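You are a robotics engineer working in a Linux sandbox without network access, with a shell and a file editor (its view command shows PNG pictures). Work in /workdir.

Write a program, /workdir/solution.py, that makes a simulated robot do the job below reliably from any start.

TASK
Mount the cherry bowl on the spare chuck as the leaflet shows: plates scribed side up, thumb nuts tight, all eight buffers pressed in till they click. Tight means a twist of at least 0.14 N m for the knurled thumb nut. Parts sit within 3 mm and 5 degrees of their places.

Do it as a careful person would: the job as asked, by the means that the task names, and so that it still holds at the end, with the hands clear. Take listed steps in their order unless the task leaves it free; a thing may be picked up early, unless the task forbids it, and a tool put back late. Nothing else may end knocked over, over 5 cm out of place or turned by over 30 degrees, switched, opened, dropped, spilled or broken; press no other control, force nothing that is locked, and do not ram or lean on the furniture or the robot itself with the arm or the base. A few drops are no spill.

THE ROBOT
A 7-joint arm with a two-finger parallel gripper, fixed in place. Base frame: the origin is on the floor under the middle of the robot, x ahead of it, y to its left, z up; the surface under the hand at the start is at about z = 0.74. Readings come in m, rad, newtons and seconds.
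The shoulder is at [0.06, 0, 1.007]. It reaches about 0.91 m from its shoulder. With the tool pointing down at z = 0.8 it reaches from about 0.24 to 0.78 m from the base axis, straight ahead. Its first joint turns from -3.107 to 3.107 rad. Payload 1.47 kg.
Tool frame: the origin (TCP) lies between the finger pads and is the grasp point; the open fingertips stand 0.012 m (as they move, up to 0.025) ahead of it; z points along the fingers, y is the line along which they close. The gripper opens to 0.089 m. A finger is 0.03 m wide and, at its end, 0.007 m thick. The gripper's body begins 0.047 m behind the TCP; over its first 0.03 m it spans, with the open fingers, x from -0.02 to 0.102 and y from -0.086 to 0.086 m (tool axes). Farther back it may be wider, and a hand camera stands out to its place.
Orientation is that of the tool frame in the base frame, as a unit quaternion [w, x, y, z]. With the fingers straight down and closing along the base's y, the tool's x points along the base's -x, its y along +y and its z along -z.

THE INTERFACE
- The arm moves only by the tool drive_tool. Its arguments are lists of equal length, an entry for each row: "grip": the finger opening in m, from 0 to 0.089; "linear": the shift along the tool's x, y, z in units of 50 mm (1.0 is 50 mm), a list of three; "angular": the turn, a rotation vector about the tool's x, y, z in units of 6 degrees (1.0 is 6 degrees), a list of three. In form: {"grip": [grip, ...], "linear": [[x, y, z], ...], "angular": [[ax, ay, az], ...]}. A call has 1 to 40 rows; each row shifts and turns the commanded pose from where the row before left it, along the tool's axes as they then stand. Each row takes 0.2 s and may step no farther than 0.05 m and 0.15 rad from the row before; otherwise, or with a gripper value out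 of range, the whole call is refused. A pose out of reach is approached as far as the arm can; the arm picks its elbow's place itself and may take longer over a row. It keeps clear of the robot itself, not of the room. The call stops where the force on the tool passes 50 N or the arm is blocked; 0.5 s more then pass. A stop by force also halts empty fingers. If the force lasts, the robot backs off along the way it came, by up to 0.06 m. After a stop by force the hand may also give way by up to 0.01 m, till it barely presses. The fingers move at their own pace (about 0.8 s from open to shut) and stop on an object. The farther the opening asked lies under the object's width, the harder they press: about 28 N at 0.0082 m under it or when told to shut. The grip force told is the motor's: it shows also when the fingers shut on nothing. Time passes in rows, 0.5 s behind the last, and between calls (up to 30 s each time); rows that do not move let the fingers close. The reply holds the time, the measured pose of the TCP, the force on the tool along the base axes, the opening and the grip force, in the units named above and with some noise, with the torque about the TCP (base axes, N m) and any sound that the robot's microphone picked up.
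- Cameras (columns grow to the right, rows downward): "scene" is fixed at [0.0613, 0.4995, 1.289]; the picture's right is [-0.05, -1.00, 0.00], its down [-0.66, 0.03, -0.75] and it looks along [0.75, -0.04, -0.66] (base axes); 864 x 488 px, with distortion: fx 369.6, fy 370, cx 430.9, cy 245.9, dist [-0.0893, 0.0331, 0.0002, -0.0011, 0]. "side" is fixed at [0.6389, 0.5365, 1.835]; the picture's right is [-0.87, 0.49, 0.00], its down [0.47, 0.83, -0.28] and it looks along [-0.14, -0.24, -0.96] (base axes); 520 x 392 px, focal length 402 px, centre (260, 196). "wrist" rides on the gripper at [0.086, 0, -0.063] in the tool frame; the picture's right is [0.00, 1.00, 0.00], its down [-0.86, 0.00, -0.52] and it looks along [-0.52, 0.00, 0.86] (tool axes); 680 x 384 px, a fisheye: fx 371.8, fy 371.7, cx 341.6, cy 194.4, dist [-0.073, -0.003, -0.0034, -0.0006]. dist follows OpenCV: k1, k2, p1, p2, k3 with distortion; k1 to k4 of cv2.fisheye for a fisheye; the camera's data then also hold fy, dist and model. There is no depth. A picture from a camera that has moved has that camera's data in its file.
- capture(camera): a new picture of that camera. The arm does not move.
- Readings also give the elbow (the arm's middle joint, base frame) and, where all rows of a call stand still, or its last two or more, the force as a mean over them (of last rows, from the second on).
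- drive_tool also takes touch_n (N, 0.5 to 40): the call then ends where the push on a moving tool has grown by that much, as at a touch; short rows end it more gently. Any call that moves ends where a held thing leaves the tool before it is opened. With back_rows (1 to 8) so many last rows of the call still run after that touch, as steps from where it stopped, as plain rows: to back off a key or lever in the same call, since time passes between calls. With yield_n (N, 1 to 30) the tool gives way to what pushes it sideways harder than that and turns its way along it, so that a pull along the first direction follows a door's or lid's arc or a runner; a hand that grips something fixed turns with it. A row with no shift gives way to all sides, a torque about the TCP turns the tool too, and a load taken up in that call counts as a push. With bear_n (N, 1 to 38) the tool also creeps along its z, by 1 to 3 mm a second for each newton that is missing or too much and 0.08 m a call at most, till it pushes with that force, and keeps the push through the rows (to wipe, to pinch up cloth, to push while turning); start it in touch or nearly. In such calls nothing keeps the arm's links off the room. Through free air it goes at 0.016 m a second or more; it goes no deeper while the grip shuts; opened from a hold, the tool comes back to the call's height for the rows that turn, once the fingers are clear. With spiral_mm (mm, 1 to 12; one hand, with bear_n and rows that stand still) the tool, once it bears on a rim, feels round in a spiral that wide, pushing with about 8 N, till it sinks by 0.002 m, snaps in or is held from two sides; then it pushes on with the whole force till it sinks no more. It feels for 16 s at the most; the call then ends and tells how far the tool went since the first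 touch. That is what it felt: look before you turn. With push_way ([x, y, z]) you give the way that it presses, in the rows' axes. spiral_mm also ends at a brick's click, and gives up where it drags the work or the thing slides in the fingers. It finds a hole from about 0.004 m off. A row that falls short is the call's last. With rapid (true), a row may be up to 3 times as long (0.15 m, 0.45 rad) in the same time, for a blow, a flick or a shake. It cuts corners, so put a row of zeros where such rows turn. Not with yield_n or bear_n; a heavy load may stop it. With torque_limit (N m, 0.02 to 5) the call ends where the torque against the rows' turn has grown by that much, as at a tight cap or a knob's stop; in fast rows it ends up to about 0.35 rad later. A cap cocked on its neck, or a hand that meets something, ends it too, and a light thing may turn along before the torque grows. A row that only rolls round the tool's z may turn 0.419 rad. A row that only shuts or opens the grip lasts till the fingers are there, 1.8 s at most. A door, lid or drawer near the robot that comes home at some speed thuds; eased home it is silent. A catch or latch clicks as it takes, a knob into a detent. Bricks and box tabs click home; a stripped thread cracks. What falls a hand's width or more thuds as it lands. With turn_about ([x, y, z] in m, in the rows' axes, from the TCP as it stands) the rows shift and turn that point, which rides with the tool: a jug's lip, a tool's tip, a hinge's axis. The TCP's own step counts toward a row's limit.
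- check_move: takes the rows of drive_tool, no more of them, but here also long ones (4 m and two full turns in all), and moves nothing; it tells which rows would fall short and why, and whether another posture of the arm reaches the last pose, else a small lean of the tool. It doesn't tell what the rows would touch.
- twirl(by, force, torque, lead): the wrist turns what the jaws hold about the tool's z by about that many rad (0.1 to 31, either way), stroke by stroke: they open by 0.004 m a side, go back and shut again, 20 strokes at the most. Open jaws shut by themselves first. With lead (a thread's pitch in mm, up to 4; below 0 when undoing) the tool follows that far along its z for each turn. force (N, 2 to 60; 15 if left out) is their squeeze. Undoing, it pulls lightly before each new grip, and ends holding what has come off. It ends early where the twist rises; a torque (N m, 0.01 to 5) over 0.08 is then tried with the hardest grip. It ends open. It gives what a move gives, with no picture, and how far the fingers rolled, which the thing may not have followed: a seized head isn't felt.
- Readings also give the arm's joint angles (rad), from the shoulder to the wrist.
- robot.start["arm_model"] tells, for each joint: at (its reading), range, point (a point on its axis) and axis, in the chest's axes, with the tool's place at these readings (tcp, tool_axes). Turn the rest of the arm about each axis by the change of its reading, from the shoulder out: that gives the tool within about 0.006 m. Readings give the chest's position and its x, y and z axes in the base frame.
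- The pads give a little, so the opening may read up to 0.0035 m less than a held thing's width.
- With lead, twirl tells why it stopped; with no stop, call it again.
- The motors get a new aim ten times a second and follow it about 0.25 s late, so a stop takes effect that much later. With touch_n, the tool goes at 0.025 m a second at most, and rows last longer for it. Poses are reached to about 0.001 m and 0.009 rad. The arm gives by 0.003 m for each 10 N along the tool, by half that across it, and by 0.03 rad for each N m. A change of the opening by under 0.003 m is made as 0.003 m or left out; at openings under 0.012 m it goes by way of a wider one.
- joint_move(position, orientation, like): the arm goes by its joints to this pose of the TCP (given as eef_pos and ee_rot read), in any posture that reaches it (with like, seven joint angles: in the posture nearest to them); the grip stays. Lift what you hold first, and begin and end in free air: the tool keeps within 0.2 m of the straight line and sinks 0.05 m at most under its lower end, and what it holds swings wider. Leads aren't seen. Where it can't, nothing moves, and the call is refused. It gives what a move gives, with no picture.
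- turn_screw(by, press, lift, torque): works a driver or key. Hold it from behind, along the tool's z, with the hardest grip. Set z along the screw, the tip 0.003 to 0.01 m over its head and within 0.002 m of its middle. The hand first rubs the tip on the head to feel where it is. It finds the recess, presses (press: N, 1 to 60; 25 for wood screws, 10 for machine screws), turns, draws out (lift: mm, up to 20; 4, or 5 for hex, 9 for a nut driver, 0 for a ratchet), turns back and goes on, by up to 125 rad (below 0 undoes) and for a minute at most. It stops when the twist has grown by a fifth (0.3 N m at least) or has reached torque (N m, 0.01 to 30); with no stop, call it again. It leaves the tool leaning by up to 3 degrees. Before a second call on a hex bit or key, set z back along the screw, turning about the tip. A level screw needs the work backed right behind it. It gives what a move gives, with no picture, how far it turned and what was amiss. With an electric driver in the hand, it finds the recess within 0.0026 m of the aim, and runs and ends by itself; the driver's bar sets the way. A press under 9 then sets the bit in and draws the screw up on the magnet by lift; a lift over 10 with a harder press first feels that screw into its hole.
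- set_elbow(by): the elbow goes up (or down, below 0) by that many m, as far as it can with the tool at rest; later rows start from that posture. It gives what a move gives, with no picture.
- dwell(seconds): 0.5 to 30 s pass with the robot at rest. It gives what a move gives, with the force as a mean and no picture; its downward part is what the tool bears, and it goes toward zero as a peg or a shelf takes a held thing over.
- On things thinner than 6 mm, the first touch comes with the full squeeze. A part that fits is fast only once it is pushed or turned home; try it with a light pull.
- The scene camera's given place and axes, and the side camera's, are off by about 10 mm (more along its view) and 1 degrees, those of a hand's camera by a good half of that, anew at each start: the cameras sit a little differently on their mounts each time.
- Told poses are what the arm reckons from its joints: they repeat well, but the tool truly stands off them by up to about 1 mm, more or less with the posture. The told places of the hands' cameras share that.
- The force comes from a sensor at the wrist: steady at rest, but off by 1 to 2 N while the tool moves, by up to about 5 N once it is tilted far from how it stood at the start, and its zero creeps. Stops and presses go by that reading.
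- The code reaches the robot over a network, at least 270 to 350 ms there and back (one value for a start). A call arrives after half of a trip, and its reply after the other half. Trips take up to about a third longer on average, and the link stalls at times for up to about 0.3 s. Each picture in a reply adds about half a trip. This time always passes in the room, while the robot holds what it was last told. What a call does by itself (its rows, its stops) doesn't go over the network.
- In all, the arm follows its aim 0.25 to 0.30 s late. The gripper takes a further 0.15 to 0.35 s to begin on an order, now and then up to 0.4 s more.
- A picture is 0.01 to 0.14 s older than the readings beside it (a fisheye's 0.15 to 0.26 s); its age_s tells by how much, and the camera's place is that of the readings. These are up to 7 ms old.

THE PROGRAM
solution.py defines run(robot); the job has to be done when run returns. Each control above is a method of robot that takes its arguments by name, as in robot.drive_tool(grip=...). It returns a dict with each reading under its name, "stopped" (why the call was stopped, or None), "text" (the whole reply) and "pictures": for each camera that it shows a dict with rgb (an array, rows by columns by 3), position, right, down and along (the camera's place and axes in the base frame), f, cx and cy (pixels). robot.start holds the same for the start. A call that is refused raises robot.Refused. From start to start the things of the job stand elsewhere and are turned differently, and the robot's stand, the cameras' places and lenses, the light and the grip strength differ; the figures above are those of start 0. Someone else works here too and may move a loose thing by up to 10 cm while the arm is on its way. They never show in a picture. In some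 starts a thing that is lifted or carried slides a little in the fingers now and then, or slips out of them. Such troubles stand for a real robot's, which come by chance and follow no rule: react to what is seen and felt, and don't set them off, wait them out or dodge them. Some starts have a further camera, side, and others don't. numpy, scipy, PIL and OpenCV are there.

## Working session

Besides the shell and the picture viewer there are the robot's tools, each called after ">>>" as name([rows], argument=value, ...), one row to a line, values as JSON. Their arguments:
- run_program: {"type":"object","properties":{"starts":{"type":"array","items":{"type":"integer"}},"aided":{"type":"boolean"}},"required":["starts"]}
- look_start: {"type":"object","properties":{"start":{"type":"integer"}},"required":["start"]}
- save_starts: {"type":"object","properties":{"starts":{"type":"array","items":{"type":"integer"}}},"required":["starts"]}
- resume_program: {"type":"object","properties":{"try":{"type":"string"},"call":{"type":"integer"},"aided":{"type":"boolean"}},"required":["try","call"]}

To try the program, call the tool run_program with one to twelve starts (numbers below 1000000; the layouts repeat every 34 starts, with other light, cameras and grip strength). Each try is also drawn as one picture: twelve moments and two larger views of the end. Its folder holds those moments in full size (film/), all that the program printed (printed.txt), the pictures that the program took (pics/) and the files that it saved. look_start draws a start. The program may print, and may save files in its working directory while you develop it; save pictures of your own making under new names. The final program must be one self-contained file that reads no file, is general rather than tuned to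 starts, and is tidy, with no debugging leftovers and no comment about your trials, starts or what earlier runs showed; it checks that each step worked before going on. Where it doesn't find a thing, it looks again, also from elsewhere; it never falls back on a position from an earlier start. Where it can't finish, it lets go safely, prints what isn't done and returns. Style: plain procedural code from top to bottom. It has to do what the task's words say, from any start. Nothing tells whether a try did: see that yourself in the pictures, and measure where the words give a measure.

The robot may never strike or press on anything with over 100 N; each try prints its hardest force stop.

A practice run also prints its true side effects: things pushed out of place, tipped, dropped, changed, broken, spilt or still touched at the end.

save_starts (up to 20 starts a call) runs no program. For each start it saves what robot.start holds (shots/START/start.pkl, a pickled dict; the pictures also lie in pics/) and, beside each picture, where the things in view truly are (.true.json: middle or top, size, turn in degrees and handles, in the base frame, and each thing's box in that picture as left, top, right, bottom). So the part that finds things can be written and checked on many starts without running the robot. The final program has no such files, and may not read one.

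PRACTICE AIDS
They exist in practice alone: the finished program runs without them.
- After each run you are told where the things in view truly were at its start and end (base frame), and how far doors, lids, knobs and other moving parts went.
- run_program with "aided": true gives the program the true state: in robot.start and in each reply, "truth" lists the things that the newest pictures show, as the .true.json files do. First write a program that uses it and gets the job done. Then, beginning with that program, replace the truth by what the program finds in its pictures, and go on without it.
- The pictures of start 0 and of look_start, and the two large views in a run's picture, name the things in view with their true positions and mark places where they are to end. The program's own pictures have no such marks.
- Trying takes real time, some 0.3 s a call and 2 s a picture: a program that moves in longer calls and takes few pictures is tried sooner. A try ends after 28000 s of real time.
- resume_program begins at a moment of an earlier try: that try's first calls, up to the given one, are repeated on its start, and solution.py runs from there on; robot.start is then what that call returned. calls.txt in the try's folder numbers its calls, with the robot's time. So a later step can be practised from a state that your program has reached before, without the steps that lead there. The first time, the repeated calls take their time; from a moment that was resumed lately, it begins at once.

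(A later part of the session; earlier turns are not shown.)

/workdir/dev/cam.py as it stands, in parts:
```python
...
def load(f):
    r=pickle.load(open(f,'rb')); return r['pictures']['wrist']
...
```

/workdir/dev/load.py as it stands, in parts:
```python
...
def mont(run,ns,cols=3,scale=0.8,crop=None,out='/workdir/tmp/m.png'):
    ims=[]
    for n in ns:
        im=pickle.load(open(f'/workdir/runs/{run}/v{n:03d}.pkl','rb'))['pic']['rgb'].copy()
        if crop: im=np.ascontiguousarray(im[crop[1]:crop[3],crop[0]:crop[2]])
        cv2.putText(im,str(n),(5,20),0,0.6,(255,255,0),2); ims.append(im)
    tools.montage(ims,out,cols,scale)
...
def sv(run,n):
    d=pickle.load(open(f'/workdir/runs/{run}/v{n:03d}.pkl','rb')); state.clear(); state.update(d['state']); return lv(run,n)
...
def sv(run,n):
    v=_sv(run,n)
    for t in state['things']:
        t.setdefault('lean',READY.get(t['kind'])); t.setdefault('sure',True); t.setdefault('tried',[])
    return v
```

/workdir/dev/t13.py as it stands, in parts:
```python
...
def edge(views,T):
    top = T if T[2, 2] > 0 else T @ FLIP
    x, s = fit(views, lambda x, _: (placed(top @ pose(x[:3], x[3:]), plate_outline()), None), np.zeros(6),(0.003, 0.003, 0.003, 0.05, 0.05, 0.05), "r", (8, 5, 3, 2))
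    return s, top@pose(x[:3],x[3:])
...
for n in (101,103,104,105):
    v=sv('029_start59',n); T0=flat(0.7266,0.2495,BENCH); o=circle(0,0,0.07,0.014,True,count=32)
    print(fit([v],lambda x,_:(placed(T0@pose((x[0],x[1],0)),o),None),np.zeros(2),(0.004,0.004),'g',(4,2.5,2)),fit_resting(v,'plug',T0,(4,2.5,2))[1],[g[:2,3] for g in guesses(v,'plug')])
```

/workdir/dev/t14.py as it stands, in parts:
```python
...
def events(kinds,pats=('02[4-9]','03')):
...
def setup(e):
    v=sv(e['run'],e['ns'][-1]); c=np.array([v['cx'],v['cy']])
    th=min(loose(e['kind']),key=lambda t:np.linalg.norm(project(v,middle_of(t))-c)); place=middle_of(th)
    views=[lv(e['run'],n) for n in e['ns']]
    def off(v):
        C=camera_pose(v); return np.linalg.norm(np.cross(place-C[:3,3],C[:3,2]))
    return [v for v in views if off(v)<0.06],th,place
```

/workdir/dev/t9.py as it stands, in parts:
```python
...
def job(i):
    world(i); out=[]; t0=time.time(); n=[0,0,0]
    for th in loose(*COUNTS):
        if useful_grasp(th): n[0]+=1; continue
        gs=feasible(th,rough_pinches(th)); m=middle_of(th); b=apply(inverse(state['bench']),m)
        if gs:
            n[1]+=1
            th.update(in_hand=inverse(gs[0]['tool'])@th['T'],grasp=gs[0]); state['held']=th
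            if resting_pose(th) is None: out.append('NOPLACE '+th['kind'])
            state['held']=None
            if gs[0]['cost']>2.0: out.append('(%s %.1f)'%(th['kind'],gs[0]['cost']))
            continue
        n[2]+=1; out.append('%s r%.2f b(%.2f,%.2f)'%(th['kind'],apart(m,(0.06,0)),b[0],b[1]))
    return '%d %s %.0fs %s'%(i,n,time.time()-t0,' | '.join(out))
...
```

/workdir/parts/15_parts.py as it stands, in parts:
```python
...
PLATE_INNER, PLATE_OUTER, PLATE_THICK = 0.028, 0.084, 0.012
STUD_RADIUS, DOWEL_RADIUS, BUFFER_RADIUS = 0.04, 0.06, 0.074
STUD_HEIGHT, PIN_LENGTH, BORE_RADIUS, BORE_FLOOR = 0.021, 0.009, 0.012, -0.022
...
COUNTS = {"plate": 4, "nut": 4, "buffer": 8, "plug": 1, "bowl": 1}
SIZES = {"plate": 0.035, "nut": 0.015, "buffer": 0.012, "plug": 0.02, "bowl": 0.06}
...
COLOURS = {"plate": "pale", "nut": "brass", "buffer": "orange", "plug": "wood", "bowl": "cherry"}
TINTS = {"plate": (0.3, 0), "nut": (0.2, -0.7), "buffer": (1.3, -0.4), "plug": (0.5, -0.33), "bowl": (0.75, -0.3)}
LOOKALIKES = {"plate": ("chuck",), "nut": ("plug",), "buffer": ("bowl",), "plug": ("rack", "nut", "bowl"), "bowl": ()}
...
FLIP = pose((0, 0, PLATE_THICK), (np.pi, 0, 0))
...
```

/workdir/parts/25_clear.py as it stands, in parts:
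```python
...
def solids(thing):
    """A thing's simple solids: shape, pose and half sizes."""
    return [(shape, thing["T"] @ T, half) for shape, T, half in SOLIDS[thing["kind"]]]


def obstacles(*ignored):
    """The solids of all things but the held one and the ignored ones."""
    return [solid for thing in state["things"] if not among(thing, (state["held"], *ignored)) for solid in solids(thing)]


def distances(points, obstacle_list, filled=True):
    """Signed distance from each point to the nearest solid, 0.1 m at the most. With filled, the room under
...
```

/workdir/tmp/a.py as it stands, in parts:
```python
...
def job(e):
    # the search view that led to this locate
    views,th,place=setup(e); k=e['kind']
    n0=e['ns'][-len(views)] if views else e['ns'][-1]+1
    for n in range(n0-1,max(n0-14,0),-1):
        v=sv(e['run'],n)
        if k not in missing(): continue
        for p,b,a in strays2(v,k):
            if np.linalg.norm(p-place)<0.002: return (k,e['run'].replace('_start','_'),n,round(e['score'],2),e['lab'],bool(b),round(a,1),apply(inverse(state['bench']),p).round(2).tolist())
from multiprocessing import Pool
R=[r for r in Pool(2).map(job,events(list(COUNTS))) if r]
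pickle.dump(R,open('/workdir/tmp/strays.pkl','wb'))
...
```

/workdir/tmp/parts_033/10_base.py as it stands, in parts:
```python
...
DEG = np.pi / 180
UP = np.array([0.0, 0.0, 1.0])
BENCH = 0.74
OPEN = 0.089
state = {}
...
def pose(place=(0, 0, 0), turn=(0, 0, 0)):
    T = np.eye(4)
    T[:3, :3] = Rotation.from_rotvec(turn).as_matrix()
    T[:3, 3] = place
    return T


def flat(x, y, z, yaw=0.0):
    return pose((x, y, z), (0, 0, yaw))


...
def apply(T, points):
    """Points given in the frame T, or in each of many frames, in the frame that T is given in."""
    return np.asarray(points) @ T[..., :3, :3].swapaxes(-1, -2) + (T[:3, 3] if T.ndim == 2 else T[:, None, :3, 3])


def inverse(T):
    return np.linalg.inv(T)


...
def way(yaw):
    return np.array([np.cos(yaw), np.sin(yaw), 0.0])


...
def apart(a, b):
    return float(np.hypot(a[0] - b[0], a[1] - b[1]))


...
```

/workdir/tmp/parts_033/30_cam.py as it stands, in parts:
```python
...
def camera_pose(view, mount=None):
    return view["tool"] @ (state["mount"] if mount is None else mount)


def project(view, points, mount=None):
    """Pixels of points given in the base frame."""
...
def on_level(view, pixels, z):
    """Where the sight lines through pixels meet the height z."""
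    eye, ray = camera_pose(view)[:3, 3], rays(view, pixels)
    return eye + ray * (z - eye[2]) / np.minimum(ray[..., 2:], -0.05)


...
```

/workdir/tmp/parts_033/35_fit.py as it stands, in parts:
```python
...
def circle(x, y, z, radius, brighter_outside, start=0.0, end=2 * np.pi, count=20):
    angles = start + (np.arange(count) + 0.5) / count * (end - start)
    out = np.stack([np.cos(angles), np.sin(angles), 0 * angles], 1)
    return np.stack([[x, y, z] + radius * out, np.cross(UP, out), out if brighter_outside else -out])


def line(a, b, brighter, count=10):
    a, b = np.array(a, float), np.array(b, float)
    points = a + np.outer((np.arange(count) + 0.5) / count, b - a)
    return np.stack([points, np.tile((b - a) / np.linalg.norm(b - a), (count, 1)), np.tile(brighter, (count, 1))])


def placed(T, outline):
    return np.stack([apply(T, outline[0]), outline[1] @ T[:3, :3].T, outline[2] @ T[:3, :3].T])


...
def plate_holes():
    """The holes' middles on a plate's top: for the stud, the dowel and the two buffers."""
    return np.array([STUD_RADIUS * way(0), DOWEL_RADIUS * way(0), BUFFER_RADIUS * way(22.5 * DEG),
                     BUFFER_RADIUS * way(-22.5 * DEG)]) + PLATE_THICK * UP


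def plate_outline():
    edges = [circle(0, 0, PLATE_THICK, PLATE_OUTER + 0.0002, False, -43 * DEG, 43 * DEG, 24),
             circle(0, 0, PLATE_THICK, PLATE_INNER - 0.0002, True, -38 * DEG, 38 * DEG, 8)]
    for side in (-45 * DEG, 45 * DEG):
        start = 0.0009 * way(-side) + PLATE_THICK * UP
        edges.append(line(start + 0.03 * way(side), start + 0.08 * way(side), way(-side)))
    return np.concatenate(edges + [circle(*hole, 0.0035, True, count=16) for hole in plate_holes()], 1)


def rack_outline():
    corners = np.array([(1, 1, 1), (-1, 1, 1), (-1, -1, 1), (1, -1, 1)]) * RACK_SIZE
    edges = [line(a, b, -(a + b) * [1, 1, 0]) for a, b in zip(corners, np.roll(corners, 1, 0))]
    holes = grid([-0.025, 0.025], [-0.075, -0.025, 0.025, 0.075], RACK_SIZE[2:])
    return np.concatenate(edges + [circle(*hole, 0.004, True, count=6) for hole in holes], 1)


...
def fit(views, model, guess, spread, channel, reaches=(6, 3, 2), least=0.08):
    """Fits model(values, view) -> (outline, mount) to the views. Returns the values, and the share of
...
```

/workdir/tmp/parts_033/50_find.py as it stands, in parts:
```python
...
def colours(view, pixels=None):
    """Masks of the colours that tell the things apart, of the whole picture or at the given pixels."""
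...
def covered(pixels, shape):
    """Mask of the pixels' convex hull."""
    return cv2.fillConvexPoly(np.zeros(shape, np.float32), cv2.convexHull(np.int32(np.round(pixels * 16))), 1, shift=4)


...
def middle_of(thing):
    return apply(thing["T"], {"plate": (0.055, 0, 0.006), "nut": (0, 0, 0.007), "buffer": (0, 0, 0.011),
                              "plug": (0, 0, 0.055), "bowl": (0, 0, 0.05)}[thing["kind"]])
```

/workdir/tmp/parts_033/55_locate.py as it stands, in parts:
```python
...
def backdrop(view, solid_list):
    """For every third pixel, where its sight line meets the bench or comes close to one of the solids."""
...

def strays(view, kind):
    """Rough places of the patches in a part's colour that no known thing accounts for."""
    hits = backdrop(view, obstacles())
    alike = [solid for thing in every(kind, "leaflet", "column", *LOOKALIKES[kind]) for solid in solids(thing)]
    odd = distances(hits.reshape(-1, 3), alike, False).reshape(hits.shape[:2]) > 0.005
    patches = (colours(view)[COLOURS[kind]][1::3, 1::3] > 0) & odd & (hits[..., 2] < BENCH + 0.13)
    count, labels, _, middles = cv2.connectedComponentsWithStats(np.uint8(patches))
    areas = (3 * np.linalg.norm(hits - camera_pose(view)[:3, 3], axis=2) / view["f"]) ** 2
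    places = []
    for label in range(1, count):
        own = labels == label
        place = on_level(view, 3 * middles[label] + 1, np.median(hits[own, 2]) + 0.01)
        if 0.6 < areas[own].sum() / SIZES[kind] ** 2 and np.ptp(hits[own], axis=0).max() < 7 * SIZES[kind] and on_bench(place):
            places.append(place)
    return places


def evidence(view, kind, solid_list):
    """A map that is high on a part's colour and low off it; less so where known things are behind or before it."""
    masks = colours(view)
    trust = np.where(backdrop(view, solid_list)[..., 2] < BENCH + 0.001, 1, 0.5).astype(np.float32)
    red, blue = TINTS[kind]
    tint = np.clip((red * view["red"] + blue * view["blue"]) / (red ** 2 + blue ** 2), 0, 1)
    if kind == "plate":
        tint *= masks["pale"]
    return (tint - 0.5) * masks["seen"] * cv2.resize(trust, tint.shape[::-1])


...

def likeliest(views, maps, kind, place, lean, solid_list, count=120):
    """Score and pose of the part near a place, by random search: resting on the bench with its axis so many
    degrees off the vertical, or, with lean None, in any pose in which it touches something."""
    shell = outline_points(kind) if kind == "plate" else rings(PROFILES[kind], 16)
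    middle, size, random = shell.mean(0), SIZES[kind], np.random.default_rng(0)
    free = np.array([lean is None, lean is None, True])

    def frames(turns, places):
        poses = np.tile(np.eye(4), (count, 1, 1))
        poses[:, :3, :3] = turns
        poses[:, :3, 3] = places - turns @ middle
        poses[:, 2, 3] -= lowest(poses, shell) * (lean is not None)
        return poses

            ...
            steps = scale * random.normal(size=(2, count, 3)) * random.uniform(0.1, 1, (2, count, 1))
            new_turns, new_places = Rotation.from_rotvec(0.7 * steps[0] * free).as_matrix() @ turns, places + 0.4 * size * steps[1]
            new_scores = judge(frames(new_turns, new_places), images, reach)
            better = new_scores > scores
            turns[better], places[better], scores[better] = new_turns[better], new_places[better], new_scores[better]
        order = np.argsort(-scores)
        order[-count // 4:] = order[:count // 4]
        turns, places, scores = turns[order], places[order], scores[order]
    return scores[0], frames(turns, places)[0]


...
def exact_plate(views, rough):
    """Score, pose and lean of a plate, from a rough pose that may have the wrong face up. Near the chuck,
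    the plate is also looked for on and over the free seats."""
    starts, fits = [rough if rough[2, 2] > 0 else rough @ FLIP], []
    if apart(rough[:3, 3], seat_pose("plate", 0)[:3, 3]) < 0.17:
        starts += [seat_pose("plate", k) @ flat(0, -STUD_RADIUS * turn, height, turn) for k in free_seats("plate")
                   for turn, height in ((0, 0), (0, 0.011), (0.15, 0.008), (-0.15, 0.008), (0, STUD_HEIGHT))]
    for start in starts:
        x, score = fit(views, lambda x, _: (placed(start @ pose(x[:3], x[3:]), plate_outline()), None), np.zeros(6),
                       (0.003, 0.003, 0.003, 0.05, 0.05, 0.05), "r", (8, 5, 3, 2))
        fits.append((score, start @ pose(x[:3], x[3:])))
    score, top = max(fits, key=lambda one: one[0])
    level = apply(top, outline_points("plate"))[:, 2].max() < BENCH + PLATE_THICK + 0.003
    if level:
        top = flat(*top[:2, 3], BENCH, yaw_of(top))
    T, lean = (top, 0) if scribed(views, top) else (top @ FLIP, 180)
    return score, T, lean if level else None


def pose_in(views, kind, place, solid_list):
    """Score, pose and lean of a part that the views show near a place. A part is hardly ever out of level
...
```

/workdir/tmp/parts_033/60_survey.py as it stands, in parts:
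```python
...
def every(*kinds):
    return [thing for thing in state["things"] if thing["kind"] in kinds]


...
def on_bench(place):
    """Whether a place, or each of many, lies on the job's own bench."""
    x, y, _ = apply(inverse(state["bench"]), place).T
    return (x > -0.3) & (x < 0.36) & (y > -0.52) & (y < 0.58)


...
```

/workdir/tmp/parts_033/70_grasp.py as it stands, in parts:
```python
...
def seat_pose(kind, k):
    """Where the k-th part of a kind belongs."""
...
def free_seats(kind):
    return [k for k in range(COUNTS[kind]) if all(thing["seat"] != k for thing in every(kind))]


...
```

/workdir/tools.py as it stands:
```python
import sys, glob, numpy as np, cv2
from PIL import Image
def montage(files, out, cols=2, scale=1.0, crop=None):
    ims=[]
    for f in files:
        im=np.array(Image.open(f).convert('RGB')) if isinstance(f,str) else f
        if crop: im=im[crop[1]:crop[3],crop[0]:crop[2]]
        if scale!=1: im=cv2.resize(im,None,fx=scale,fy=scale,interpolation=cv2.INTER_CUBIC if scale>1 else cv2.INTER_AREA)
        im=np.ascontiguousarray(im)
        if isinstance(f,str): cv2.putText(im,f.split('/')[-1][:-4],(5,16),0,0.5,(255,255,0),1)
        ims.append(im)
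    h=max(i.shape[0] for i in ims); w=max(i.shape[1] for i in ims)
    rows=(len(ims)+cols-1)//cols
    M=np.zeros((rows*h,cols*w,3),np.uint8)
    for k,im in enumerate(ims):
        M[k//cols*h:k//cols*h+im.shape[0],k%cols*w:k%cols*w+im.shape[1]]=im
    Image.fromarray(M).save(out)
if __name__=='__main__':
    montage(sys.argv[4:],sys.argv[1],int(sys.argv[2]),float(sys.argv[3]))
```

```bash
cd /workdir; python3 - <<'E'
s=open('tmp/a.py').read()
s=s.replace("        v=sv(e['run'],n)\n","        if not os.path.exists(f\"/workdir/runs/{e['run']}/v{n:03d}.pkl\"): break\n        v=sv(e['run'],n)\n        if abs(v['d']['gap']-OPEN)>0.003: break\n")
s=s.replace("max(n0-14,0)","max(n0-7,0)").replace("events(list(COUNTS))","[e for e in events(list(COUNTS),('02[479]','033')) if e['lab']!='bad']")
open('tmp/a.py','w').write(s)
E
time python3 tmp/a.py
```

```text
plate border 024_52/17:0.53(1.5) 027_44/18:0.13(1.2) 027_44/24:0.14(0.7) 027_44/24:0.13(0.9) 027_44/35:0.54(1.2) 027_46/18:0.10(1.2) 027_46/24:0.13(0.7) 027_46/31:0.57(1.2) 027_47/18:0.22(1.1) 027_47/25:0.13(2.4) 027_47/34:0.15(0.8) 027_47/39:0.16(2.7) 027_47/45:0.11(9.4) 027_47/45:0.54(1.8) 029_61/18:0.11(1.1) 029_61/23:0.16(2.2) 029_61/23:0.06(0.8) 029_61/32:0.11(2.2) 029_61/44:0.56(1.4) 029_61/73:0.11(3.8) 029_61/86:0.11(3.8) 029_61/91:0.06(2.8) 029_61/91:0.13(1.7) 029_61/100:0.16(2.2) 029_61/100:0.04(0.8) 029_61/113:0.10(2.1) 029_61/129:0.10ok(3.0) 033_39/30:0.07(0.8) 033_39/43:0.05(1.2) 033_39/52:0.04(0.9) 033_39/69:0.02(3.9) 033_39/74:0.16(2.9) 033_39/79:0.79ok(0.8) 033_39/91:0.05(0.7) 033_39/100:0.11(1.5) 033_39/114:0.00(2.1) 033_39/125:0.25(0.6) 033_39/131:0.03(1.8) 033_39/131:0.03(3.1) 033_39/140:0.05ok(3.4) 033_39/150:0.13(1.0) 033_39/163:0.05(0.7) 033_39/169:0.05(9.5) 033_39/179:0.03(4.1) 033_39/184:0.03(0.9)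 033_39/189:0.05(0.7) 033_39/194:0.20(0.8) 033_39/209:0.05(6.6) 033_39/209:0.28(1.1) 033_39/218:0.04(0.7) 033_39/228:0.16(0.7) 033_39/233:0.02(6.7) 033_39/238:0.03(0.6) 033_39/255:0.04(0.7) 033_39/260:0.15(3.7) 033_39/278:0.06(0.6) 033_39/283:0.05(1.9) 033_39/290:0.17(0.7) 033_39/296:0.06(2.8) 033_39/305:0.02(3.6) 033_39/311:0.03(6.0) 033_39/322:0.11(9.4) 033_39/336:0.09(4.1) 033_39/341:0.03(2.3) 033_39/347:0.12(0.8) 033_68/26:0.89(4.0)
plate inner 027_47/25:0.10(1.1) 029_61/32:0.11(1.1) 029_61/68:0.13(1.2) 029_61/73:0.17(4.2) 029_61/113:0.13(0.8) 029_61/129:0.20(2.3) 033_39/30:0.09(0.7) 033_39/43:0.13(1.6) 033_39/62:0.29(1.1) 033_39/91:0.23(1.2) 033_39/114:0.20(1.3) 033_39/150:0.25(1.4) 033_39/174:0.18(1.2) 033_39/194:0.06(0.8) 033_39/243:0.06(1.4) 033_39/248:0.21(1.4) 033_39/265:0.11(1.4) 033_39/296:0.05(1.5) 033_39/311:0.25(1.4) 033_39/322:0.18(1.5) 033_39/331:0.20(1.2) 033_39/347:0.04(0.8) 033_88/39:0.80(3.0) 033_95/42:0.66ok(1.3)
nut border 027_51/22:0.64ok(0.7)
nut inner 033_37/86:0.31(1.8) 033_40/45:0.63(0.8) 033_40/60:0.34(1.4) 033_40/60:0.34ok(1.4) 033_88/80:0.31(1.9)
buffer border 
buffer inner 024_66/23:0.57ok(2.4) 024_66/77:0.55ok(2.5) 024_66/84:0.55(1.4) 024_66/84:0.55ok(1.4) 024_66/93:0.44ok(2.5) 024_66/126:0.35(1.2) 024_66/126:0.33ok(1.2) 024_66/143:0.57(1.3) 024_66/143:0.57ok(1.3) 024_66/152:0.53ok(2.5) 024_66/171:0.56(1.3) 024_66/171:0.58ok(1.3) 027_35/85:0.60ok(2.3) 027_36/71:0.54ok(2.6) 027_36/80:0.55ok(2.5) 027_36/115:0.58ok(2.6) 027_45/96:0.54ok(2.6) 027_46/110:0.59ok(2.5) 033_37/130:0.26(2.6) 033_37/157:0.56ok(2.6) 033_40/103:0.26(2.8) 033_40/124:0.57ok(2.5) 033_40/151:0.56ok(2.5) 033_68/31:0.44(1.6) 033_68/109:0.60ok(2.4) 033_77/98:0.30(2.8) 033_77/113:0.55(1.3) 033_77/113:0.55ok(1.3) 033_77/142:0.59ok(2.4) 033_88/148:0.57ok(2.7) 033_88/155:0.56ok(2.5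) 033_95/84:0.55(1.4) 033_95/84:0.54ok(1.4) 033_95/99:0.62ok(2.4)
plug border 033_37/18:0.10(2.8) 033_37/18:0.15(1.2) 033_37/220:0.05(2.3) 033_37/227:0.12(1.3) 033_37/234:0.09(3.5) 033_37/242:0.37(0.6) 033_37/255:0.11(0.7) 033_37/273:0.12(1.3) 033_37/278:0.17(3.3) 033_68/156:0.12(1.4) 033_68/161:0.14(1.1) 033_68/173:0.11(1.0) 033_68/184:0.13(1.3) 033_77/195:0.32(2.9) 033_77/207:0.47(2.2) 033_93/180:0.14(3.0) 033_93/190:0.15(1.1) 033_93/195:0.22(2.2)
plug inner 033_37/250:0.05(0.7) 033_68/199:0.11(1.5) 033_77/20:0.57(4.8)
bowl border 029_54/110:0.54(3.7) 033_40/187:0.45(4.3)
bowl inner 033_88/191:0.47(3.0) 033_95/153:0.63(4.0)
real	2m44.116s
user	5m22.379s
sys	0m2.512s
```

```bash
cd /workdir; grep -h -E "LOCATE (nut|buffer|bowl) [0-9.]+ None" runs/02[4-9]*/log.txt runs/03*/log.txt | awk '{printf "%s:%.2f ", $4,$5}'; echo; python3 - <<'E'
p='parts/55_locate.py'; s=open(p).read()
s=s.replace('''    red, blue = TINTS[kind]
    tint = np.clip((red * view["red"] + blue * view["blue"]) / (red ** 2 + blue ** 2), 0, 1)
    if kind == "plate":
        tint *= masks["pale"]
''','''    if kind == "plug":
        tint = np.maximum(masks["wood"], masks["dark"] / 2)
    else:
        red, blue = TINTS[kind]
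        tint = np.clip((red * view["red"] + blue * view["blue"]) / (red ** 2 + blue ** 2), 0, 1)
    if kind == "plate":
        tint *= masks["pale"]
''')
s=s.replace('''def likeliest(''','''def overflow(view, image, points):
    """The share of the bench round a silhouette that has the part's colour too, as along a wooden edge."""
    body = covered(project(view, points), image.shape)
    ring = cv2.dilate(body, np.ones((41, 41))) > cv2.dilate(body, np.ones((11, 11)))
    return (image[ring] > 0.4).sum() / max(ring.sum(), 1)


def likeliest(''')
s=s.replace('''    return scores[0], frames(turns, places)[0]
''','''    T = frames(turns, places)[0]
    return scores[0] - np.mean([overflow(view, image, apply(T, shell)) for view, image in zip(views, maps)]), T
''')
open(p,'w').write(s)
p='parts/15_parts.py'; s=open(p).read()
s=s.replace(''' "plug": (0.5, -0.33), "bowl": (0.75''',''' "bowl": (0.75''')
open(p,'w').write(s)
E
cat > tmp/a.py <<'E'
exec(open('/workdir/dev/t14.py').read())
def job(e):
    try: views,th,place=setup(e)
    except FileNotFoundError: return None
    k=e['kind']
    if not views: return None
    s,T,lean=pose_in(views,k,place,obstacles(th)); m=middle_of({**th,'T':T})
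    return (k,e['run'].replace('_start','_'),e['ns'][-1],round(e['score'],2),e['lean'],e['lab'],round(float(s),2),str(lean),round(float(np.arccos(np.clip(T[2,2],-1,1))/DEG)),round(float(1000*np.linalg.norm(m-e['p']))))
from multiprocessing import Pool
ev=events(('plug','nut','buffer','bowl'),('02[479]','033')); ev=[e for i,e in enumerate(ev) if not(e['lab']=='bad' and e['kind']=='plug' and i%4) and not (e['run']=='029_start59' and e['ns'][-1]>105) and (e['score']>0.07 or e['kind']=='plug' and e['score']>0.04)]
R=[r for r in Pool(2).map(job,ev,1) if r]
pickle.dump(R,open('/workdir/tmp/loc.pkl','wb'))
for k in ('plug','nut','buffer','bowl'):
    print(k,' | '.join('%s/%d %.2f %s %s>%.2f %s %d d%d'%r[1:] for r in R if r[0]==k and (max(r[3],r[6])>0.09 if k=='plug' else abs(r[3]-r[6])>0.04 or r[4]!=r[7] or r[9]>2)),sum(r[0]==k for r in R))
E
time python3 tmp/a.py
```

```text
buffer:0.41 buffer:0.31 bowl:0.54 bowl:0.54 bowl:0.54 bowl:0.54 bowl:0.54 bowl:0.54 bowl:0.55 bowl:0.55 bowl:0.54 bowl:0.54 bowl:0.54 bowl:0.54 bowl:0.55 bowl:0.54 bowl:0.55 bowl:0.54 bowl:0.54 bowl:0.54 bowl:0.54 buffer:0.52 nut:0.31 nut:0.31 buffer:0.26 buffer:0.27 buffer:0.26 buffer:0.26 buffer:0.30 buffer:0.31 nut:0.31 nut:0.31 bowl:0.63 bowl:0.66 bowl:0.70 
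plug 027_43/24 0.33 0 ok>0.46 0 0 d0 | 029_59/105 0.25 0 ?>0.32 0 0 d0 | 033_37/22 0.10 90 ?>-0.28 180 180 d39 | 033_37/26 0.15 90 ?>0.04 90 90 d1 | 033_37/201 0.45 0 ok>0.54 0 0 d0 | 033_37/208 0.04 90 ?>0.20 None 40 d104 | 033_37/218 0.12 90 ?>0.00 90 90 d17 | 033_37/224 0.05 90 ?>0.21 None 40 d102 | 033_37/231 0.12 90 ?>-0.01 90 90 d38 | 033_37/246 0.37 90 ?>0.14 90 90 d25 | 033_37/249 0.40 90 ok>0.13 90 90 d2 | 033_37/254 0.05 90 ?>0.21 None 39 d125 | 033_37/259 0.11 90 ?>-0.31 180 180 d86 | 033_37/269 0.04 90 ?>0.20 None 40 d140 | 033_37/277 0.12 90 ?>0.02 90 90 d7 | 033_37/282 0.17 90 ?>-0.08 0 0 d58 | 033_37/286 0.23 90 bad>-0.05 90 90 d2 | 033_37/302 0.22 90 bad>0.01 90 90 d2 | 033_37/318 0.23 90 bad>0.03 90 90 d1 | 033_40/181 0.40 0 ok>0.52 0 0 d0 | 033_68/155 0.14 180 ?>0.14 180 180 d1 | 033_68/160 0.12 None ?>0.32 None 70 d26 | 033_68/165 0.14 90 ?>-0.27 90 90 d24 | 033_68/177 0.11 None ?>0.30 None 71 d1 | 033_68/183 0.14 90 ?>0.03 90 90 d10 | 033_68/188 0.13 90 ?>0.02 90 90 d90 | 033_68/203 0.11 None ?>0.30 None 70 d1 | 033_77/24 0.57 90 ?>0.65 90 90 d0 | 033_77/184 0.58 90 ok>0.65 90 90 d0 | 033_77/188 0.57 90 ok>0.62 90 90 d0 | 033_77/192 0.44 0 ok>0.52 0 0 d0 | 033_77/199 0.32 90 ?>0.08 90 90 d12 | 033_77/203 0.30 90 ok>0.07 90 90 d14 | 033_77/206 0.30 90 ok>0.03 90 90 d4 | 033_77/211 0.47 90 ?>0.55 90 90 d1 | 033_77/215 0.50 90 ok>0.60 90 90 d1 | 033_77/219 0.55 90 ok>0.59 90 90 d1 | 033_77/223 0.45 0 ok>0.52 0 0 d0 | 033_88/184 0.41 0 ok>0.52 0 0 d0 | 033_93/168 0.04 90 ?>0.13 None 1 d141 | 033_93/178 0.10 None ?>0.13 None 2 d70 | 033_93/184 0.14 90 ?>-0.14 0 0 d47 | 033_93/194 0.15 90 ?>0.05 90 90 d88 | 033_93/199 0.22 90 ?>-0.02 90 90 d40 | 033_93/203 0.24 90 bad>-0.00 90 90 d73 | 033_93/219 0.23 90 bad>-0.04 90 90 d1 | 033_93/235 0.23 90 bad>-0.05 90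 90 d1 | 033_93/251 0.23 90 bad>-0.05 90 90 d1 55
nut 033_77/75 0.28 0 ok>0.52 0 0 d0 37
buffer  73
bowl 029_54/114 0.54 None ?>0.54 180 180 d1 | 029_54/118 0.54 None ok>0.54 180 180 d1 | 029_54/122 0.54 None ok>0.54 180 180 d1 | 029_54/126 0.54 None ok>0.54 180 180 d0 | 029_54/130 0.54 None ok>0.54 180 180 d0 | 029_54/134 0.54 None ok>0.55 180 180 d0 | 029_54/138 0.55 None ok>0.55 180 180 d0 | 029_54/142 0.55 None ok>0.55 180 180 d0 | 029_54/146 0.54 None ok>0.54 180 180 d1 | 029_54/150 0.54 None ok>0.54 180 180 d1 | 029_54/154 0.54 None ok>0.54 180 180 d1 | 029_54/158 0.54 None ok>0.54 180 180 d1 | 029_54/162 0.55 None ok>0.55 180 180 d1 | 029_54/166 0.54 None ok>0.54 180 180 d0 | 029_54/170 0.55 None ok>0.55 180 180 d1 | 029_54/174 0.54 None ok>0.54 180 180 d1 | 029_54/178 0.54 None ok>0.54 180 180 d1 | 029_54/182 0.54 None ok>0.54 180 180 d0 | 029_54/186 0.54 None ok>0.54 180 180 d1 30
real	7m14.607s
user	14m17.427s
sys	0m2.497s
```

```bash
cd /workdir; python3 - <<'E'
import pickle
R=pickle.load(open('tmp/loc.pkl','rb'))
for k in ('nut','buffer','bowl'): print(k,sorted((r[6],r[7],r[5]) for r in R if r[0]==k)[:8])
E
grep -E "testdrop|LOCATE|PART|SETB" runs/033_start39/log.txt | head -24 | cut -c1-130; ls runs/033_start{37,68,93}/c0[67]*.pkl | tr '\n' ' '; cat > tmp/a.py <<'E'
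exec(open('/workdir/dev/load.py').read())
mont('033_start39',[62,63,64,65,66,91],3,0.9)
E
python3 tmp/a.py
```

```text
nut [(0.27, '0', 'ok'), (0.31, 'None', '?'), (0.31, 'None', '?'), (0.31, 'None', 'ok'), (0.31, 'None', 'ok'), (0.34, '90', '?'), (0.34, '90', 'ok'), (0.52, '0', 'ok')]
buffer [(0.26, 'None', '?'), (0.26, 'None', '?'), (0.26, 'None', 'ok'), (0.27, 'None', 'ok'), (0.3, 'None', '?'), (0.31, 'None', 'ok'), (0.31, 'None', 'ok'), (0.33, '180', 'ok')]
bowl [(0.45, '180', '?'), (0.45, '180', 'ok'), (0.47, '180', '?'), (0.47, '180', 'ok'), (0.54, '180', '?'), (0.54, '180', 'ok'), (0.54, '180', 'ok'), (0.54, '180', 'ok')]
118 #38 PART buffer [0.597, -0.0174, 0.749] 90 aside
151 #50 PART nut [0.5029, 0.0332, 0.747] 0 aside
185 #63 PART buffer [0.4839, -0.2035, 0.749] 90 aside
224 #76 PART plate [0.3395, -0.0797, 0.746] 0 direct
262 #92 PART plate [0.52, 0.1299, 0.746] 0 direct
284 #99 NOTE testdrop plate  [0.05, 0.044, 0.105]
286 #101 SETBACK the plate slipped out of the fingers
323 #115 LOCATE plate 0.0927 None [0.6037, -0.0496, 0.7781] 115.8291
368 #127 LOCATE plate 0.0668 None [0.4266, -0.445, 0.7869] 147.6779
408 #139 LOCATE plate 0.0607 None [0.2582, -0.2715, 0.7839] 100.4288
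449 #152 LOCATE plate 0.1336 None [0.5973, -0.0574, 0.7705] 88.5036
495 #162 LOCATE plate 0.0517 None [0.231, -0.2647, 0.7742] 100.2344
544 #177 LOCATE plate 0.0431 None [0.2545, -0.2538, 0.7686] 95.7017
585 #190 LOCATE plate 0.1897 None [0.5958, -0.0577, 0.7692] 88.407
631 #201 LOCATE plate 0.2909 None [0.596, -0.0569, 0.7704] 88.8863
693 #217 LOCATE plate 0.0217 None [0.2042, -0.4708, 0.7798] 100.4245
742 #233 LOCATE plate 0.1573 None [0.2502, -0.2831, 0.7824] 88.6805
793 #249 LOCATE plate 0.7936 0 [0.3168, 0.1655, 0.746] 0.0
799 #251 PART plate [0.3166, 0.1653, 0.746] 0 direct
897 #285 LOCATE plate 0.2306 None [0.5963, -0.0577, 0.7703] 89.699
946 #298 LOCATE plate 0.0496 None [0.2515, -0.2039, 0.7784] 91.5717
987 #311 LOCATE plate 0.1379 None [0.7286, 0.0824, 0.7752] 112.9665
1021 #322 LOCATE plate 0.1142 None [0.5985, -0.0573, 0.7721] 96.3303
1060 #332 LOCATE plate 0.0323 None [0.2187, -0.3405, 0.7693] 105.2539
runs/033_start37/c0609.pkl runs/033_start37/c0614.pkl runs/033_start37/c0629.pkl runs/033_start37/c0635.pkl runs/033_start37/c0652.pkl runs/033_start37/c0658.pkl runs/033_start37/c0676.pkl runs/033_start37/c0682.pkl runs/033_start37/c0695.pkl runs/033_start37/c0707.pkl runs/033_start37/c0723.pkl runs/033_start37/c0728.pkl runs/033_start37/c0738.pkl runs/033_start37/c0751.pkl runs/033_start37/c0774.pkl runs/033_start68/c0601.pkl runs/033_start68/c0616.pkl runs/033_start68/c0622.pkl runs/033_start68/c0634.pkl runs/033_start68/c0650.pkl runs/033_start68/c0656.pkl runs/033_start68/c0669.pkl runs/033_start68/c0678.pkl runs/033_start68/c0716.pkl runs/033_start68/c0743.pkl runs/033_start68/c0776.pkl runs/033_start93/c0611.pkl runs/033_start93/c0623.pkl runs/033_start93/c0639.pkl runs/033_start93/c0645.pkl runs/033_start93/c0653.pkl runs/033_start93/c0671.pkl runs/033_start93/c0686.pkl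 runs/033_start93/c0713.pkl runs/033_start93/c0753.pkl runs/033_start93/c0796.pkl 
```

View /workdir/tmp/m.png

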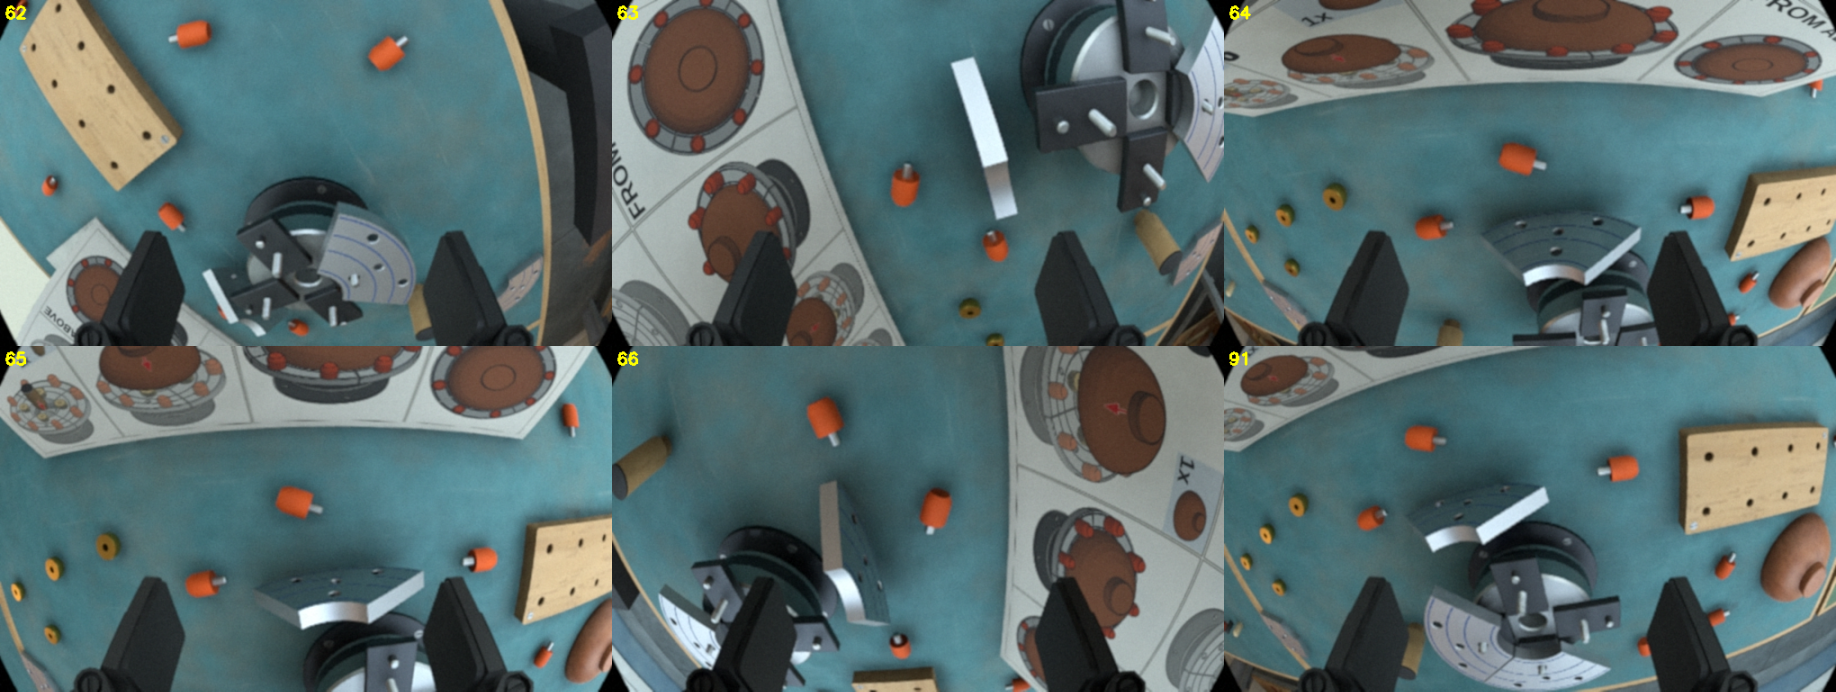

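```bash
cd /workdir; python3 - <<'E'
p='parts/35_fit.py'; s=open(p).read()
old=s[s.index('def plate_outline():'):s.index('def rack_outline')]
new='''def plate_rim():
    edges = [circle(0, 0, PLATE_THICK, PLATE_OUTER + 0.0002, False, -43 * DEG, 43 * DEG, 24),
             circle(0, 0, PLATE_THICK, PLATE_INNER - 0.0002, True, -38 * DEG, 38 * DEG, 8)]
    for side in (-45 * DEG, 45 * DEG):
        start = 0.0009 * way(-side) + PLATE_THICK * UP
        edges.append(line(start + 0.03 * way(side), start + 0.08 * way(side), way(-side)))
    return np.concatenate(edges, 1)


def plate_outline():
    return np.concatenate([plate_rim()] + [circle(*hole, 0.0035, True, count=16) for hole in plate_holes()], 1)


def steep_outline(T):
    """Of a plate that stands on edge only the narrow sides that face up are bright."""
    points, along, _ = plate_rim()[:, plate_rim()[2] @ T[2, :3] < -0.3]
    return np.concatenate([[points - down * PLATE_THICK * UP, along, 0 * along + (2 * down - 1) * UP] for down in (0, 1)], 1)


'''
s=s.replace(old,new); open(p,'w').write(s)

p='parts/55_locate.py'; s=open(p).read()
old=s[s.index('    starts, fits = [rough if'):s.index('    score, top = max(fits')]
new='''    starts, fits = [rough if rough[2, 2] > 0 else rough @ FLIP], []
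    if apart(rough[:3, 3], seat_pose("plate", 0)[:3, 3]) < 0.17:
        starts += [seat_pose("plate", k) @ flat(0, -STUD_RADIUS * turn, height, turn) for k in free_seats("plate")
                   for turn, height in ((0, 0), (0, 0.011), (0.15, 0.008), (-0.15, 0.008), (0, STUD_HEIGHT))]
    for start in starts:
        outline = steep_outline(start) if start[2, 2] < 0.35 else plate_outline()
        x, score = fit(views, lambda x, _: (placed(start @ pose(x[:3], x[3:]), outline), None), np.zeros(6),
                       (0.003, 0.003, 0.003, 0.05, 0.05, 0.05), "r", (8, 5, 3, 2))
        fits.append((score, start @ pose(x[:3], x[3:])))
'''
s=s.replace(old,new); open(p,'w').write(s)
E
cat > tmp/a.py <<'E'
exec(open('/workdir/dev/t14.py').read())
def job(e):
    try: views,th,place=setup(e)
    except FileNotFoundError: return None
    k=e['kind']
    if not views: return None
    s,T,lean=pose_in(views,k,place,obstacles(th)); m=middle_of({**th,'T':T})
    return '%s/%d %.2f>%.2f %d %s'%(e['run'].replace('_start','_'),e['ns'][-1],e['score'],s,round(float(np.arccos(np.clip(T[2,2],-1,1))/DEG)),str(m.round(3).tolist()).replace(' ',''))
from multiprocessing import Pool
ev=[e for e in events(('plate',),('02[479]','033')) if 60<e['tilt']<120]
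print(' | '.join(r for r in Pool(2).map(job,ev,1) if r))
E
time python3 tmp/a.py
```

```text
027_44/22 0.13>0.11 91 [0.25,0.145,0.776] | 027_44/28 0.14>0.08 101 [0.216,-0.18,0.778] | 027_46/22 0.10>0.14 88 [0.248,0.131,0.777] | 027_46/28 0.13>0.02 107 [0.206,-0.196,0.792] | 027_47/22 0.22>0.04 101 [0.308,-0.307,0.78] | 027_47/29 0.13>0.02 98 [0.304,-0.301,0.779] | 027_47/33 0.10>0.03 103 [0.257,-0.158,0.796] | 027_47/38 0.15>0.14 98 [0.24,-0.367,0.765] | 027_47/43 0.16>0.05 97 [0.31,-0.704,0.781] | 027_47/49 0.11>0.09 97 [0.259,-0.243,0.775] | 029_61/22 0.11>0.07 90 [0.28,0.113,0.784] | 029_61/27 0.16>0.05 103 [0.298,-0.228,0.769] | 029_61/36 0.11>0.03 107 [0.287,-0.242,0.778] | 029_61/72 0.13>0.60 0 [0.5,-0.038,0.812] | 029_61/77 0.17>0.62 0 [0.501,-0.037,0.812] | 029_61/81 0.11>0.20 105 [0.289,-0.213,0.795] | 029_61/85 0.10>0.04 101 [0.297,0.051,0.774] | 029_61/99 0.13>0.05 120 [0.262,-0.381,0.769] | 029_61/104 0.16>0.07 105 [0.294,-0.225,0.78] | 029_61/112 0.15>0.67 0 [0.499,-0.038,0.812] | 029_61/117 0.10>0.10 106 [0.292,-0.224,0.772] | 029_61/121 0.13>0.07 91 [0.243,-0.006,0.784] | 029_61/137 0.10>0.04 113 [0.262,-0.106,0.775] | 033_39/34 0.09>0.88 90 [0.596,-0.057,0.769] | 033_39/42 0.06>0.14 91 [0.262,-0.273,0.776] | 033_39/47 0.13>0.65 90 [0.596,-0.057,0.769] | 033_39/51 0.05>0.04 98 [0.229,-0.265,0.777] | 033_39/56 0.04>0.09 90 [0.25,-0.254,0.773] | 033_39/61 0.19>0.92 90 [0.596,-0.057,0.769] | 033_39/66 0.29>0.86 89 [0.596,-0.057,0.769] | 033_39/73 0.02>0.09 100 [0.204,-0.468,0.778] | 033_39/78 0.16>0.01 91 [0.251,-0.282,0.781] | 033_39/95 0.23>0.75 90 [0.596,-0.057,0.769] | 033_39/99 0.05>0.16 75 [0.256,-0.202,0.758] | 033_39/104 0.14>0.14 113 [0.729,0.082,0.775] | 033_39/108 0.11>0.88 90 [0.596,-0.057,0.769] | 033_39/112 0.03>0.05 106 [0.217,-0.343,0.777] |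 033_39/118 0.00>0.00 104 [0.152,-0.283,0.795] | 033_39/122 0.20>0.88 90 [0.596,-0.057,0.769] | 033_39/129 0.25>0.25 109 [0.722,-0.014,0.775] | 033_39/135 0.03>0.02 105 [0.226,0.117,0.782] | 033_39/139 0.03>0.04 88 [0.227,-0.086,0.79] | 033_39/144 0.05>0.08 101 [0.227,0.274,0.764] | 033_39/154 0.25>0.64 90 [0.596,-0.057,0.769] | 033_39/158 0.13>0.16 99 [0.853,-0.552,0.766] | 033_39/162 0.04>0.05 92 [0.216,-0.285,0.781] | 033_39/173 0.05>0.08 86 [0.179,-0.351,0.769] | 033_39/178 0.18>0.69 90 [0.596,-0.057,0.769] | 033_39/183 0.03>0.07 91 [0.202,-0.484,0.768] | 033_39/188 0.03>0.04 100 [0.219,-0.149,0.775] | 033_39/193 0.05>0.05 116 [0.214,0.049,0.793] | 033_39/202 0.20>0.80 90 [0.596,-0.057,0.77] | 033_39/206 0.11>0.03 99 [0.246,-0.105,0.794] | 033_39/217 0.28>0.87 90 [0.596,-0.057,0.77] | 033_39/227 0.18>0.37 92 [0.596,-0.067,0.785] | 033_39/232 0.16>0.58 89 [0.594,-0.037,0.761] | 033_39/237 0.02>0.03 100 [0.189,-0.443,0.782] | 033_39/242 0.03>0.10 101 [0.176,-0.501,0.769] | 033_39/247 0.06>0.06 92 [0.209,-0.193,0.781] | 033_39/252 0.21>0.67 90 [0.596,-0.057,0.77] | 033_39/264 0.15>0.15 106 [0.24,-0.266,0.772] | 033_39/269 0.22>0.21 100 [0.72,0.056,0.774] | 033_39/273 0.11>0.29 97 [0.593,-0.054,0.771] | 033_39/277 0.02>0.06 93 [0.206,-0.35,0.778] | 033_39/282 0.06>0.05 109 [0.298,-0.43,0.805] | 033_39/287 0.05>0.03 112 [0.242,-0.28,0.776] | 033_39/294 0.17>0.17 111 [0.726,0.05,0.776] | 033_39/309 0.02>0.02 105 [0.164,0.292,0.774] | 033_39/315 0.25>0.71 90 [0.596,-0.057,0.769] | 033_39/319 0.03>0.05 98 [0.233,-0.291,0.768] | 033_39/326 0.18>0.83 90 [0.596,-0.057,0.769] | 033_39/330 0.11>0.13 90 [0.177,-0.351,0.767] | 033_39/335 0.20>0.87 90 [0.596,-0.057,0.77] | 033_39/340 0.09>0.09 104 [0.263,-0.477,0.763] | 033_39/345 0.03>0.03 112 [0.237,-0.243,0.781] | 033_39/355 0.12>0.41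 89 [0.595,-0.048,0.772] | 033_39/359 0.05>0.17 83 [0.255,-0.105,0.792]
real	1m49.701s
user	3m34.654s
sys	0m1.226s
```

```bash
cd /workdir; python3 - <<'E'
p='parts/55_locate.py'; s=open(p).read()
old=s[s.index('def strays('):s.index('def evidence(')]
new='''def strays(view, kind):
    """Rough places of the patches in a part's colour, on the bench or a known thing, that nothing accounts for."""
    hits = backdrop(view, obstacles())
    masks = {name: mask[1::3, 1::3] > 0 for name, mask in colours(view).items()}
    alike = [solid for thing in every(kind, "leaflet", "column", *LOOKALIKES[kind]) for solid in solids(thing)]
    odd = distances(hits.reshape(-1, 3), alike, False).reshape(hits.shape[:2]) > 0.005
    ground = masks["bench"] | (hits[..., 2] > BENCH + 0.001)
    patches = masks[COLOURS[kind]] & odd & (hits[..., 2] < BENCH + 0.13)
    count, labels, _, middles = cv2.connectedComponentsWithStats(np.uint8(patches))
    areas = (3 * np.linalg.norm(hits - camera_pose(view)[:3, 3], axis=2) / view["f"] / SIZES[kind]) ** 2
    places = []
    for label in range(1, count):
        own = labels == label
        if areas[own].sum() > 0.6 and np.ptp(hits[own], axis=0).max() < 7 * SIZES[kind]:
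            around = (cv2.dilate(np.uint8(own), np.ones((5, 5))) > own) & masks["seen"]
            place = on_level(view, 3 * middles[label] + 1, np.median(hits[own, 2]) + 0.01)
            if on_bench(place) and ground[around].sum() > 0.4 * around.sum():
                places.append(place)
    return places


'''
s=s.replace(old,new); open(p,'w').write(s)
E
cat > tmp/a.py <<'E'
exec(open('/workdir/dev/t14.py').read())
R=pickle.load(open('/workdir/tmp/strays.pkl','rb'))
def job(r):
    v=sv(r[1].replace('_','_start'),r[2]); P=[apply(inverse(state['bench']),p) for p in strays(v,r[0])]
    return any(np.abs(p-r[7]).max()<0.008 for p in P)
from multiprocessing import Pool
K=Pool(2).map(job,R)
for k in COUNTS:
    for keep in (True,False):
        print(k,'kept' if keep else 'dropped',' '.join('%.2f%s'%(r[3],'' if r[3]>0.3 or r[0] not in('plate','plug') else '(%.2f,%.2f)'%tuple(r[7][:2])) for r,kk in zip(R,K) if r[0]==k and kk==keep))
E
time python3 tmp/a.py
```

```text
plate kept 0.53 0.54 0.22(-0.24,-0.09) 0.54 0.06(-0.07,-0.34) 0.56 0.13(-0.02,-0.08) 0.17(-0.13,-0.01) 0.11(-0.17,-0.01) 0.06(-0.11,-0.14) 0.13(-0.25,-0.35) 0.04(-0.06,-0.34) 0.20(-0.07,-0.01) 0.09(0.06,0.05) 0.07(-0.09,-0.40) 0.13(0.08,0.03) 0.05(-0.25,-0.16) 0.04(-0.25,-0.09) 0.29(0.13,0.05) 0.23(0.06,0.03) 0.05(-0.24,-0.10) 0.11(0.09,0.02) 0.20(0.11,0.05) 0.25(0.16,0.06) 0.25(0.07,0.03) 0.13(0.28,-0.44) 0.05(-0.14,-0.41) 0.05(-0.29,-0.27) 0.18(0.08,0.05) 0.20(0.11,0.05) 0.28(0.10,0.04) 0.04(-0.00,-0.42) 0.16(0.12,0.07) 0.21(0.08,0.02) 0.04(-0.24,0.10) 0.15(-0.28,-0.09) 0.11(0.09,0.02) 0.06(-0.13,-0.41) 0.17(0.16,0.06) 0.25(0.07,0.03) 0.03(-0.28,-0.15) 0.18(0.06,0.04) 0.11(-0.28,-0.27) 0.20(0.08,0.05) 0.12(0.11,0.04) 0.89 0.80 0.66
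plate dropped 0.13(-0.25,0.16) 0.14(-0.25,-0.20) 0.13(-0.24,-0.02) 0.10(-0.26,0.15) 0.13(-0.25,-0.21) 0.57 0.13(-0.28,-0.13) 0.10(-0.27,0.04) 0.15(-0.27,-0.22) 0.16(-0.23,-0.51) 0.11(-0.29,-0.05) 0.11(-0.27,0.18) 0.16(-0.27,-0.14) 0.11(-0.28,-0.17) 0.11(-0.27,0.03) 0.11(-0.29,-0.10) 0.16(-0.27,-0.13) 0.10(-0.28,-0.17) 0.13(-0.27,0.03) 0.10(-0.28,-0.06) 0.02(-0.26,-0.39) 0.16(-0.27,-0.12) 0.79 0.00(-0.28,-0.14) 0.03(-0.27,0.23) 0.03(-0.27,0.03) 0.05(-0.30,0.37) 0.03(-0.26,-0.40) 0.03(-0.26,-0.07) 0.05(-0.25,0.18) 0.06(-0.29,0.19) 0.05(-0.29,-0.15) 0.02(-0.27,-0.37) 0.03(-0.29,-0.43) 0.06(-0.27,-0.07) 0.05(-0.28,-0.15) 0.05(-0.27,0.22) 0.06(-0.27,0.03) 0.02(-0.29,0.38) 0.09(-0.26,-0.39) 0.03(-0.27,-0.12) 0.04(-0.28,0.19)
nut kept 0.64 0.31 0.63 0.34 0.34 0.31
nut dropped 
buffer kept 0.57 0.55 0.55 0.55 0.35 0.33 0.57 0.57 0.53 0.56 0.58 0.60 0.54 0.55 0.58 0.54 0.59 0.26 0.56 0.26 0.57 0.56 0.44 0.60 0.30 0.55 0.55 0.59 0.57 0.56 0.55 0.54 0.62
buffer dropped 0.44
plug kept 0.10(0.15,-0.46) 0.15(-0.23,-0.01) 0.05(0.00,0.01) 0.12(-0.23,0.27) 0.37 0.05(-0.00,-0.01) 0.11(0.02,-0.46) 0.12(-0.23,0.27) 0.17(-0.19,0.43) 0.12(-0.03,-0.05) 0.14(0.24,-0.46) 0.11(-0.03,-0.04) 0.11(-0.03,-0.04) 0.57 0.32 0.47 0.14(-0.16,-0.46) 0.15(-0.22,0.08) 0.22(-0.08,0.46)
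plug dropped 0.09(-0.13,-0.50) 0.13(-0.24,-0.09)
bowl kept 0.54 0.45 0.47 0.63
bowl dropped 
real	0m26.811s
user	0m51.817s
sys	0m0.697s
```

```bash
cd /workdir; for t in 0.2 0.08; do sed -i -E "s/ground\[around\].sum\(\) > [0-9.]+ /ground[around].sum() > $t /" parts/55_locate.py; python3 tmp/a.py | grep dropped | sed -e 's/([^)]*)//g'; done
```

```text
plate dropped 0.13 0.14 0.13 0.10 0.13 0.13 0.10 0.15 0.16 0.11 0.11 0.16 0.11 0.11 0.11 0.16 0.10 0.13 0.10 0.02 0.16 0.79 0.00 0.03 0.03 0.05 0.03 0.03 0.05 0.06 0.05 0.02 0.03 0.06 0.05 0.05 0.02 0.09 0.03 0.04
nut dropped 
buffer dropped 
plug dropped 0.09 0.13
bowl dropped 
plate dropped 0.13 0.13 0.10 0.13 0.13 0.10 0.15 0.16 0.11 0.11 0.16 0.11 0.11 0.11 0.16 0.10 0.13 0.10 0.02 0.16 0.00 0.03 0.03 0.05 0.03 0.03 0.05 0.06 0.05 0.02 0.03 0.06 0.05 0.05 0.02 0.09 0.03 0.04
nut dropped 
buffer dropped 
plug dropped 0.09
bowl dropped 
```

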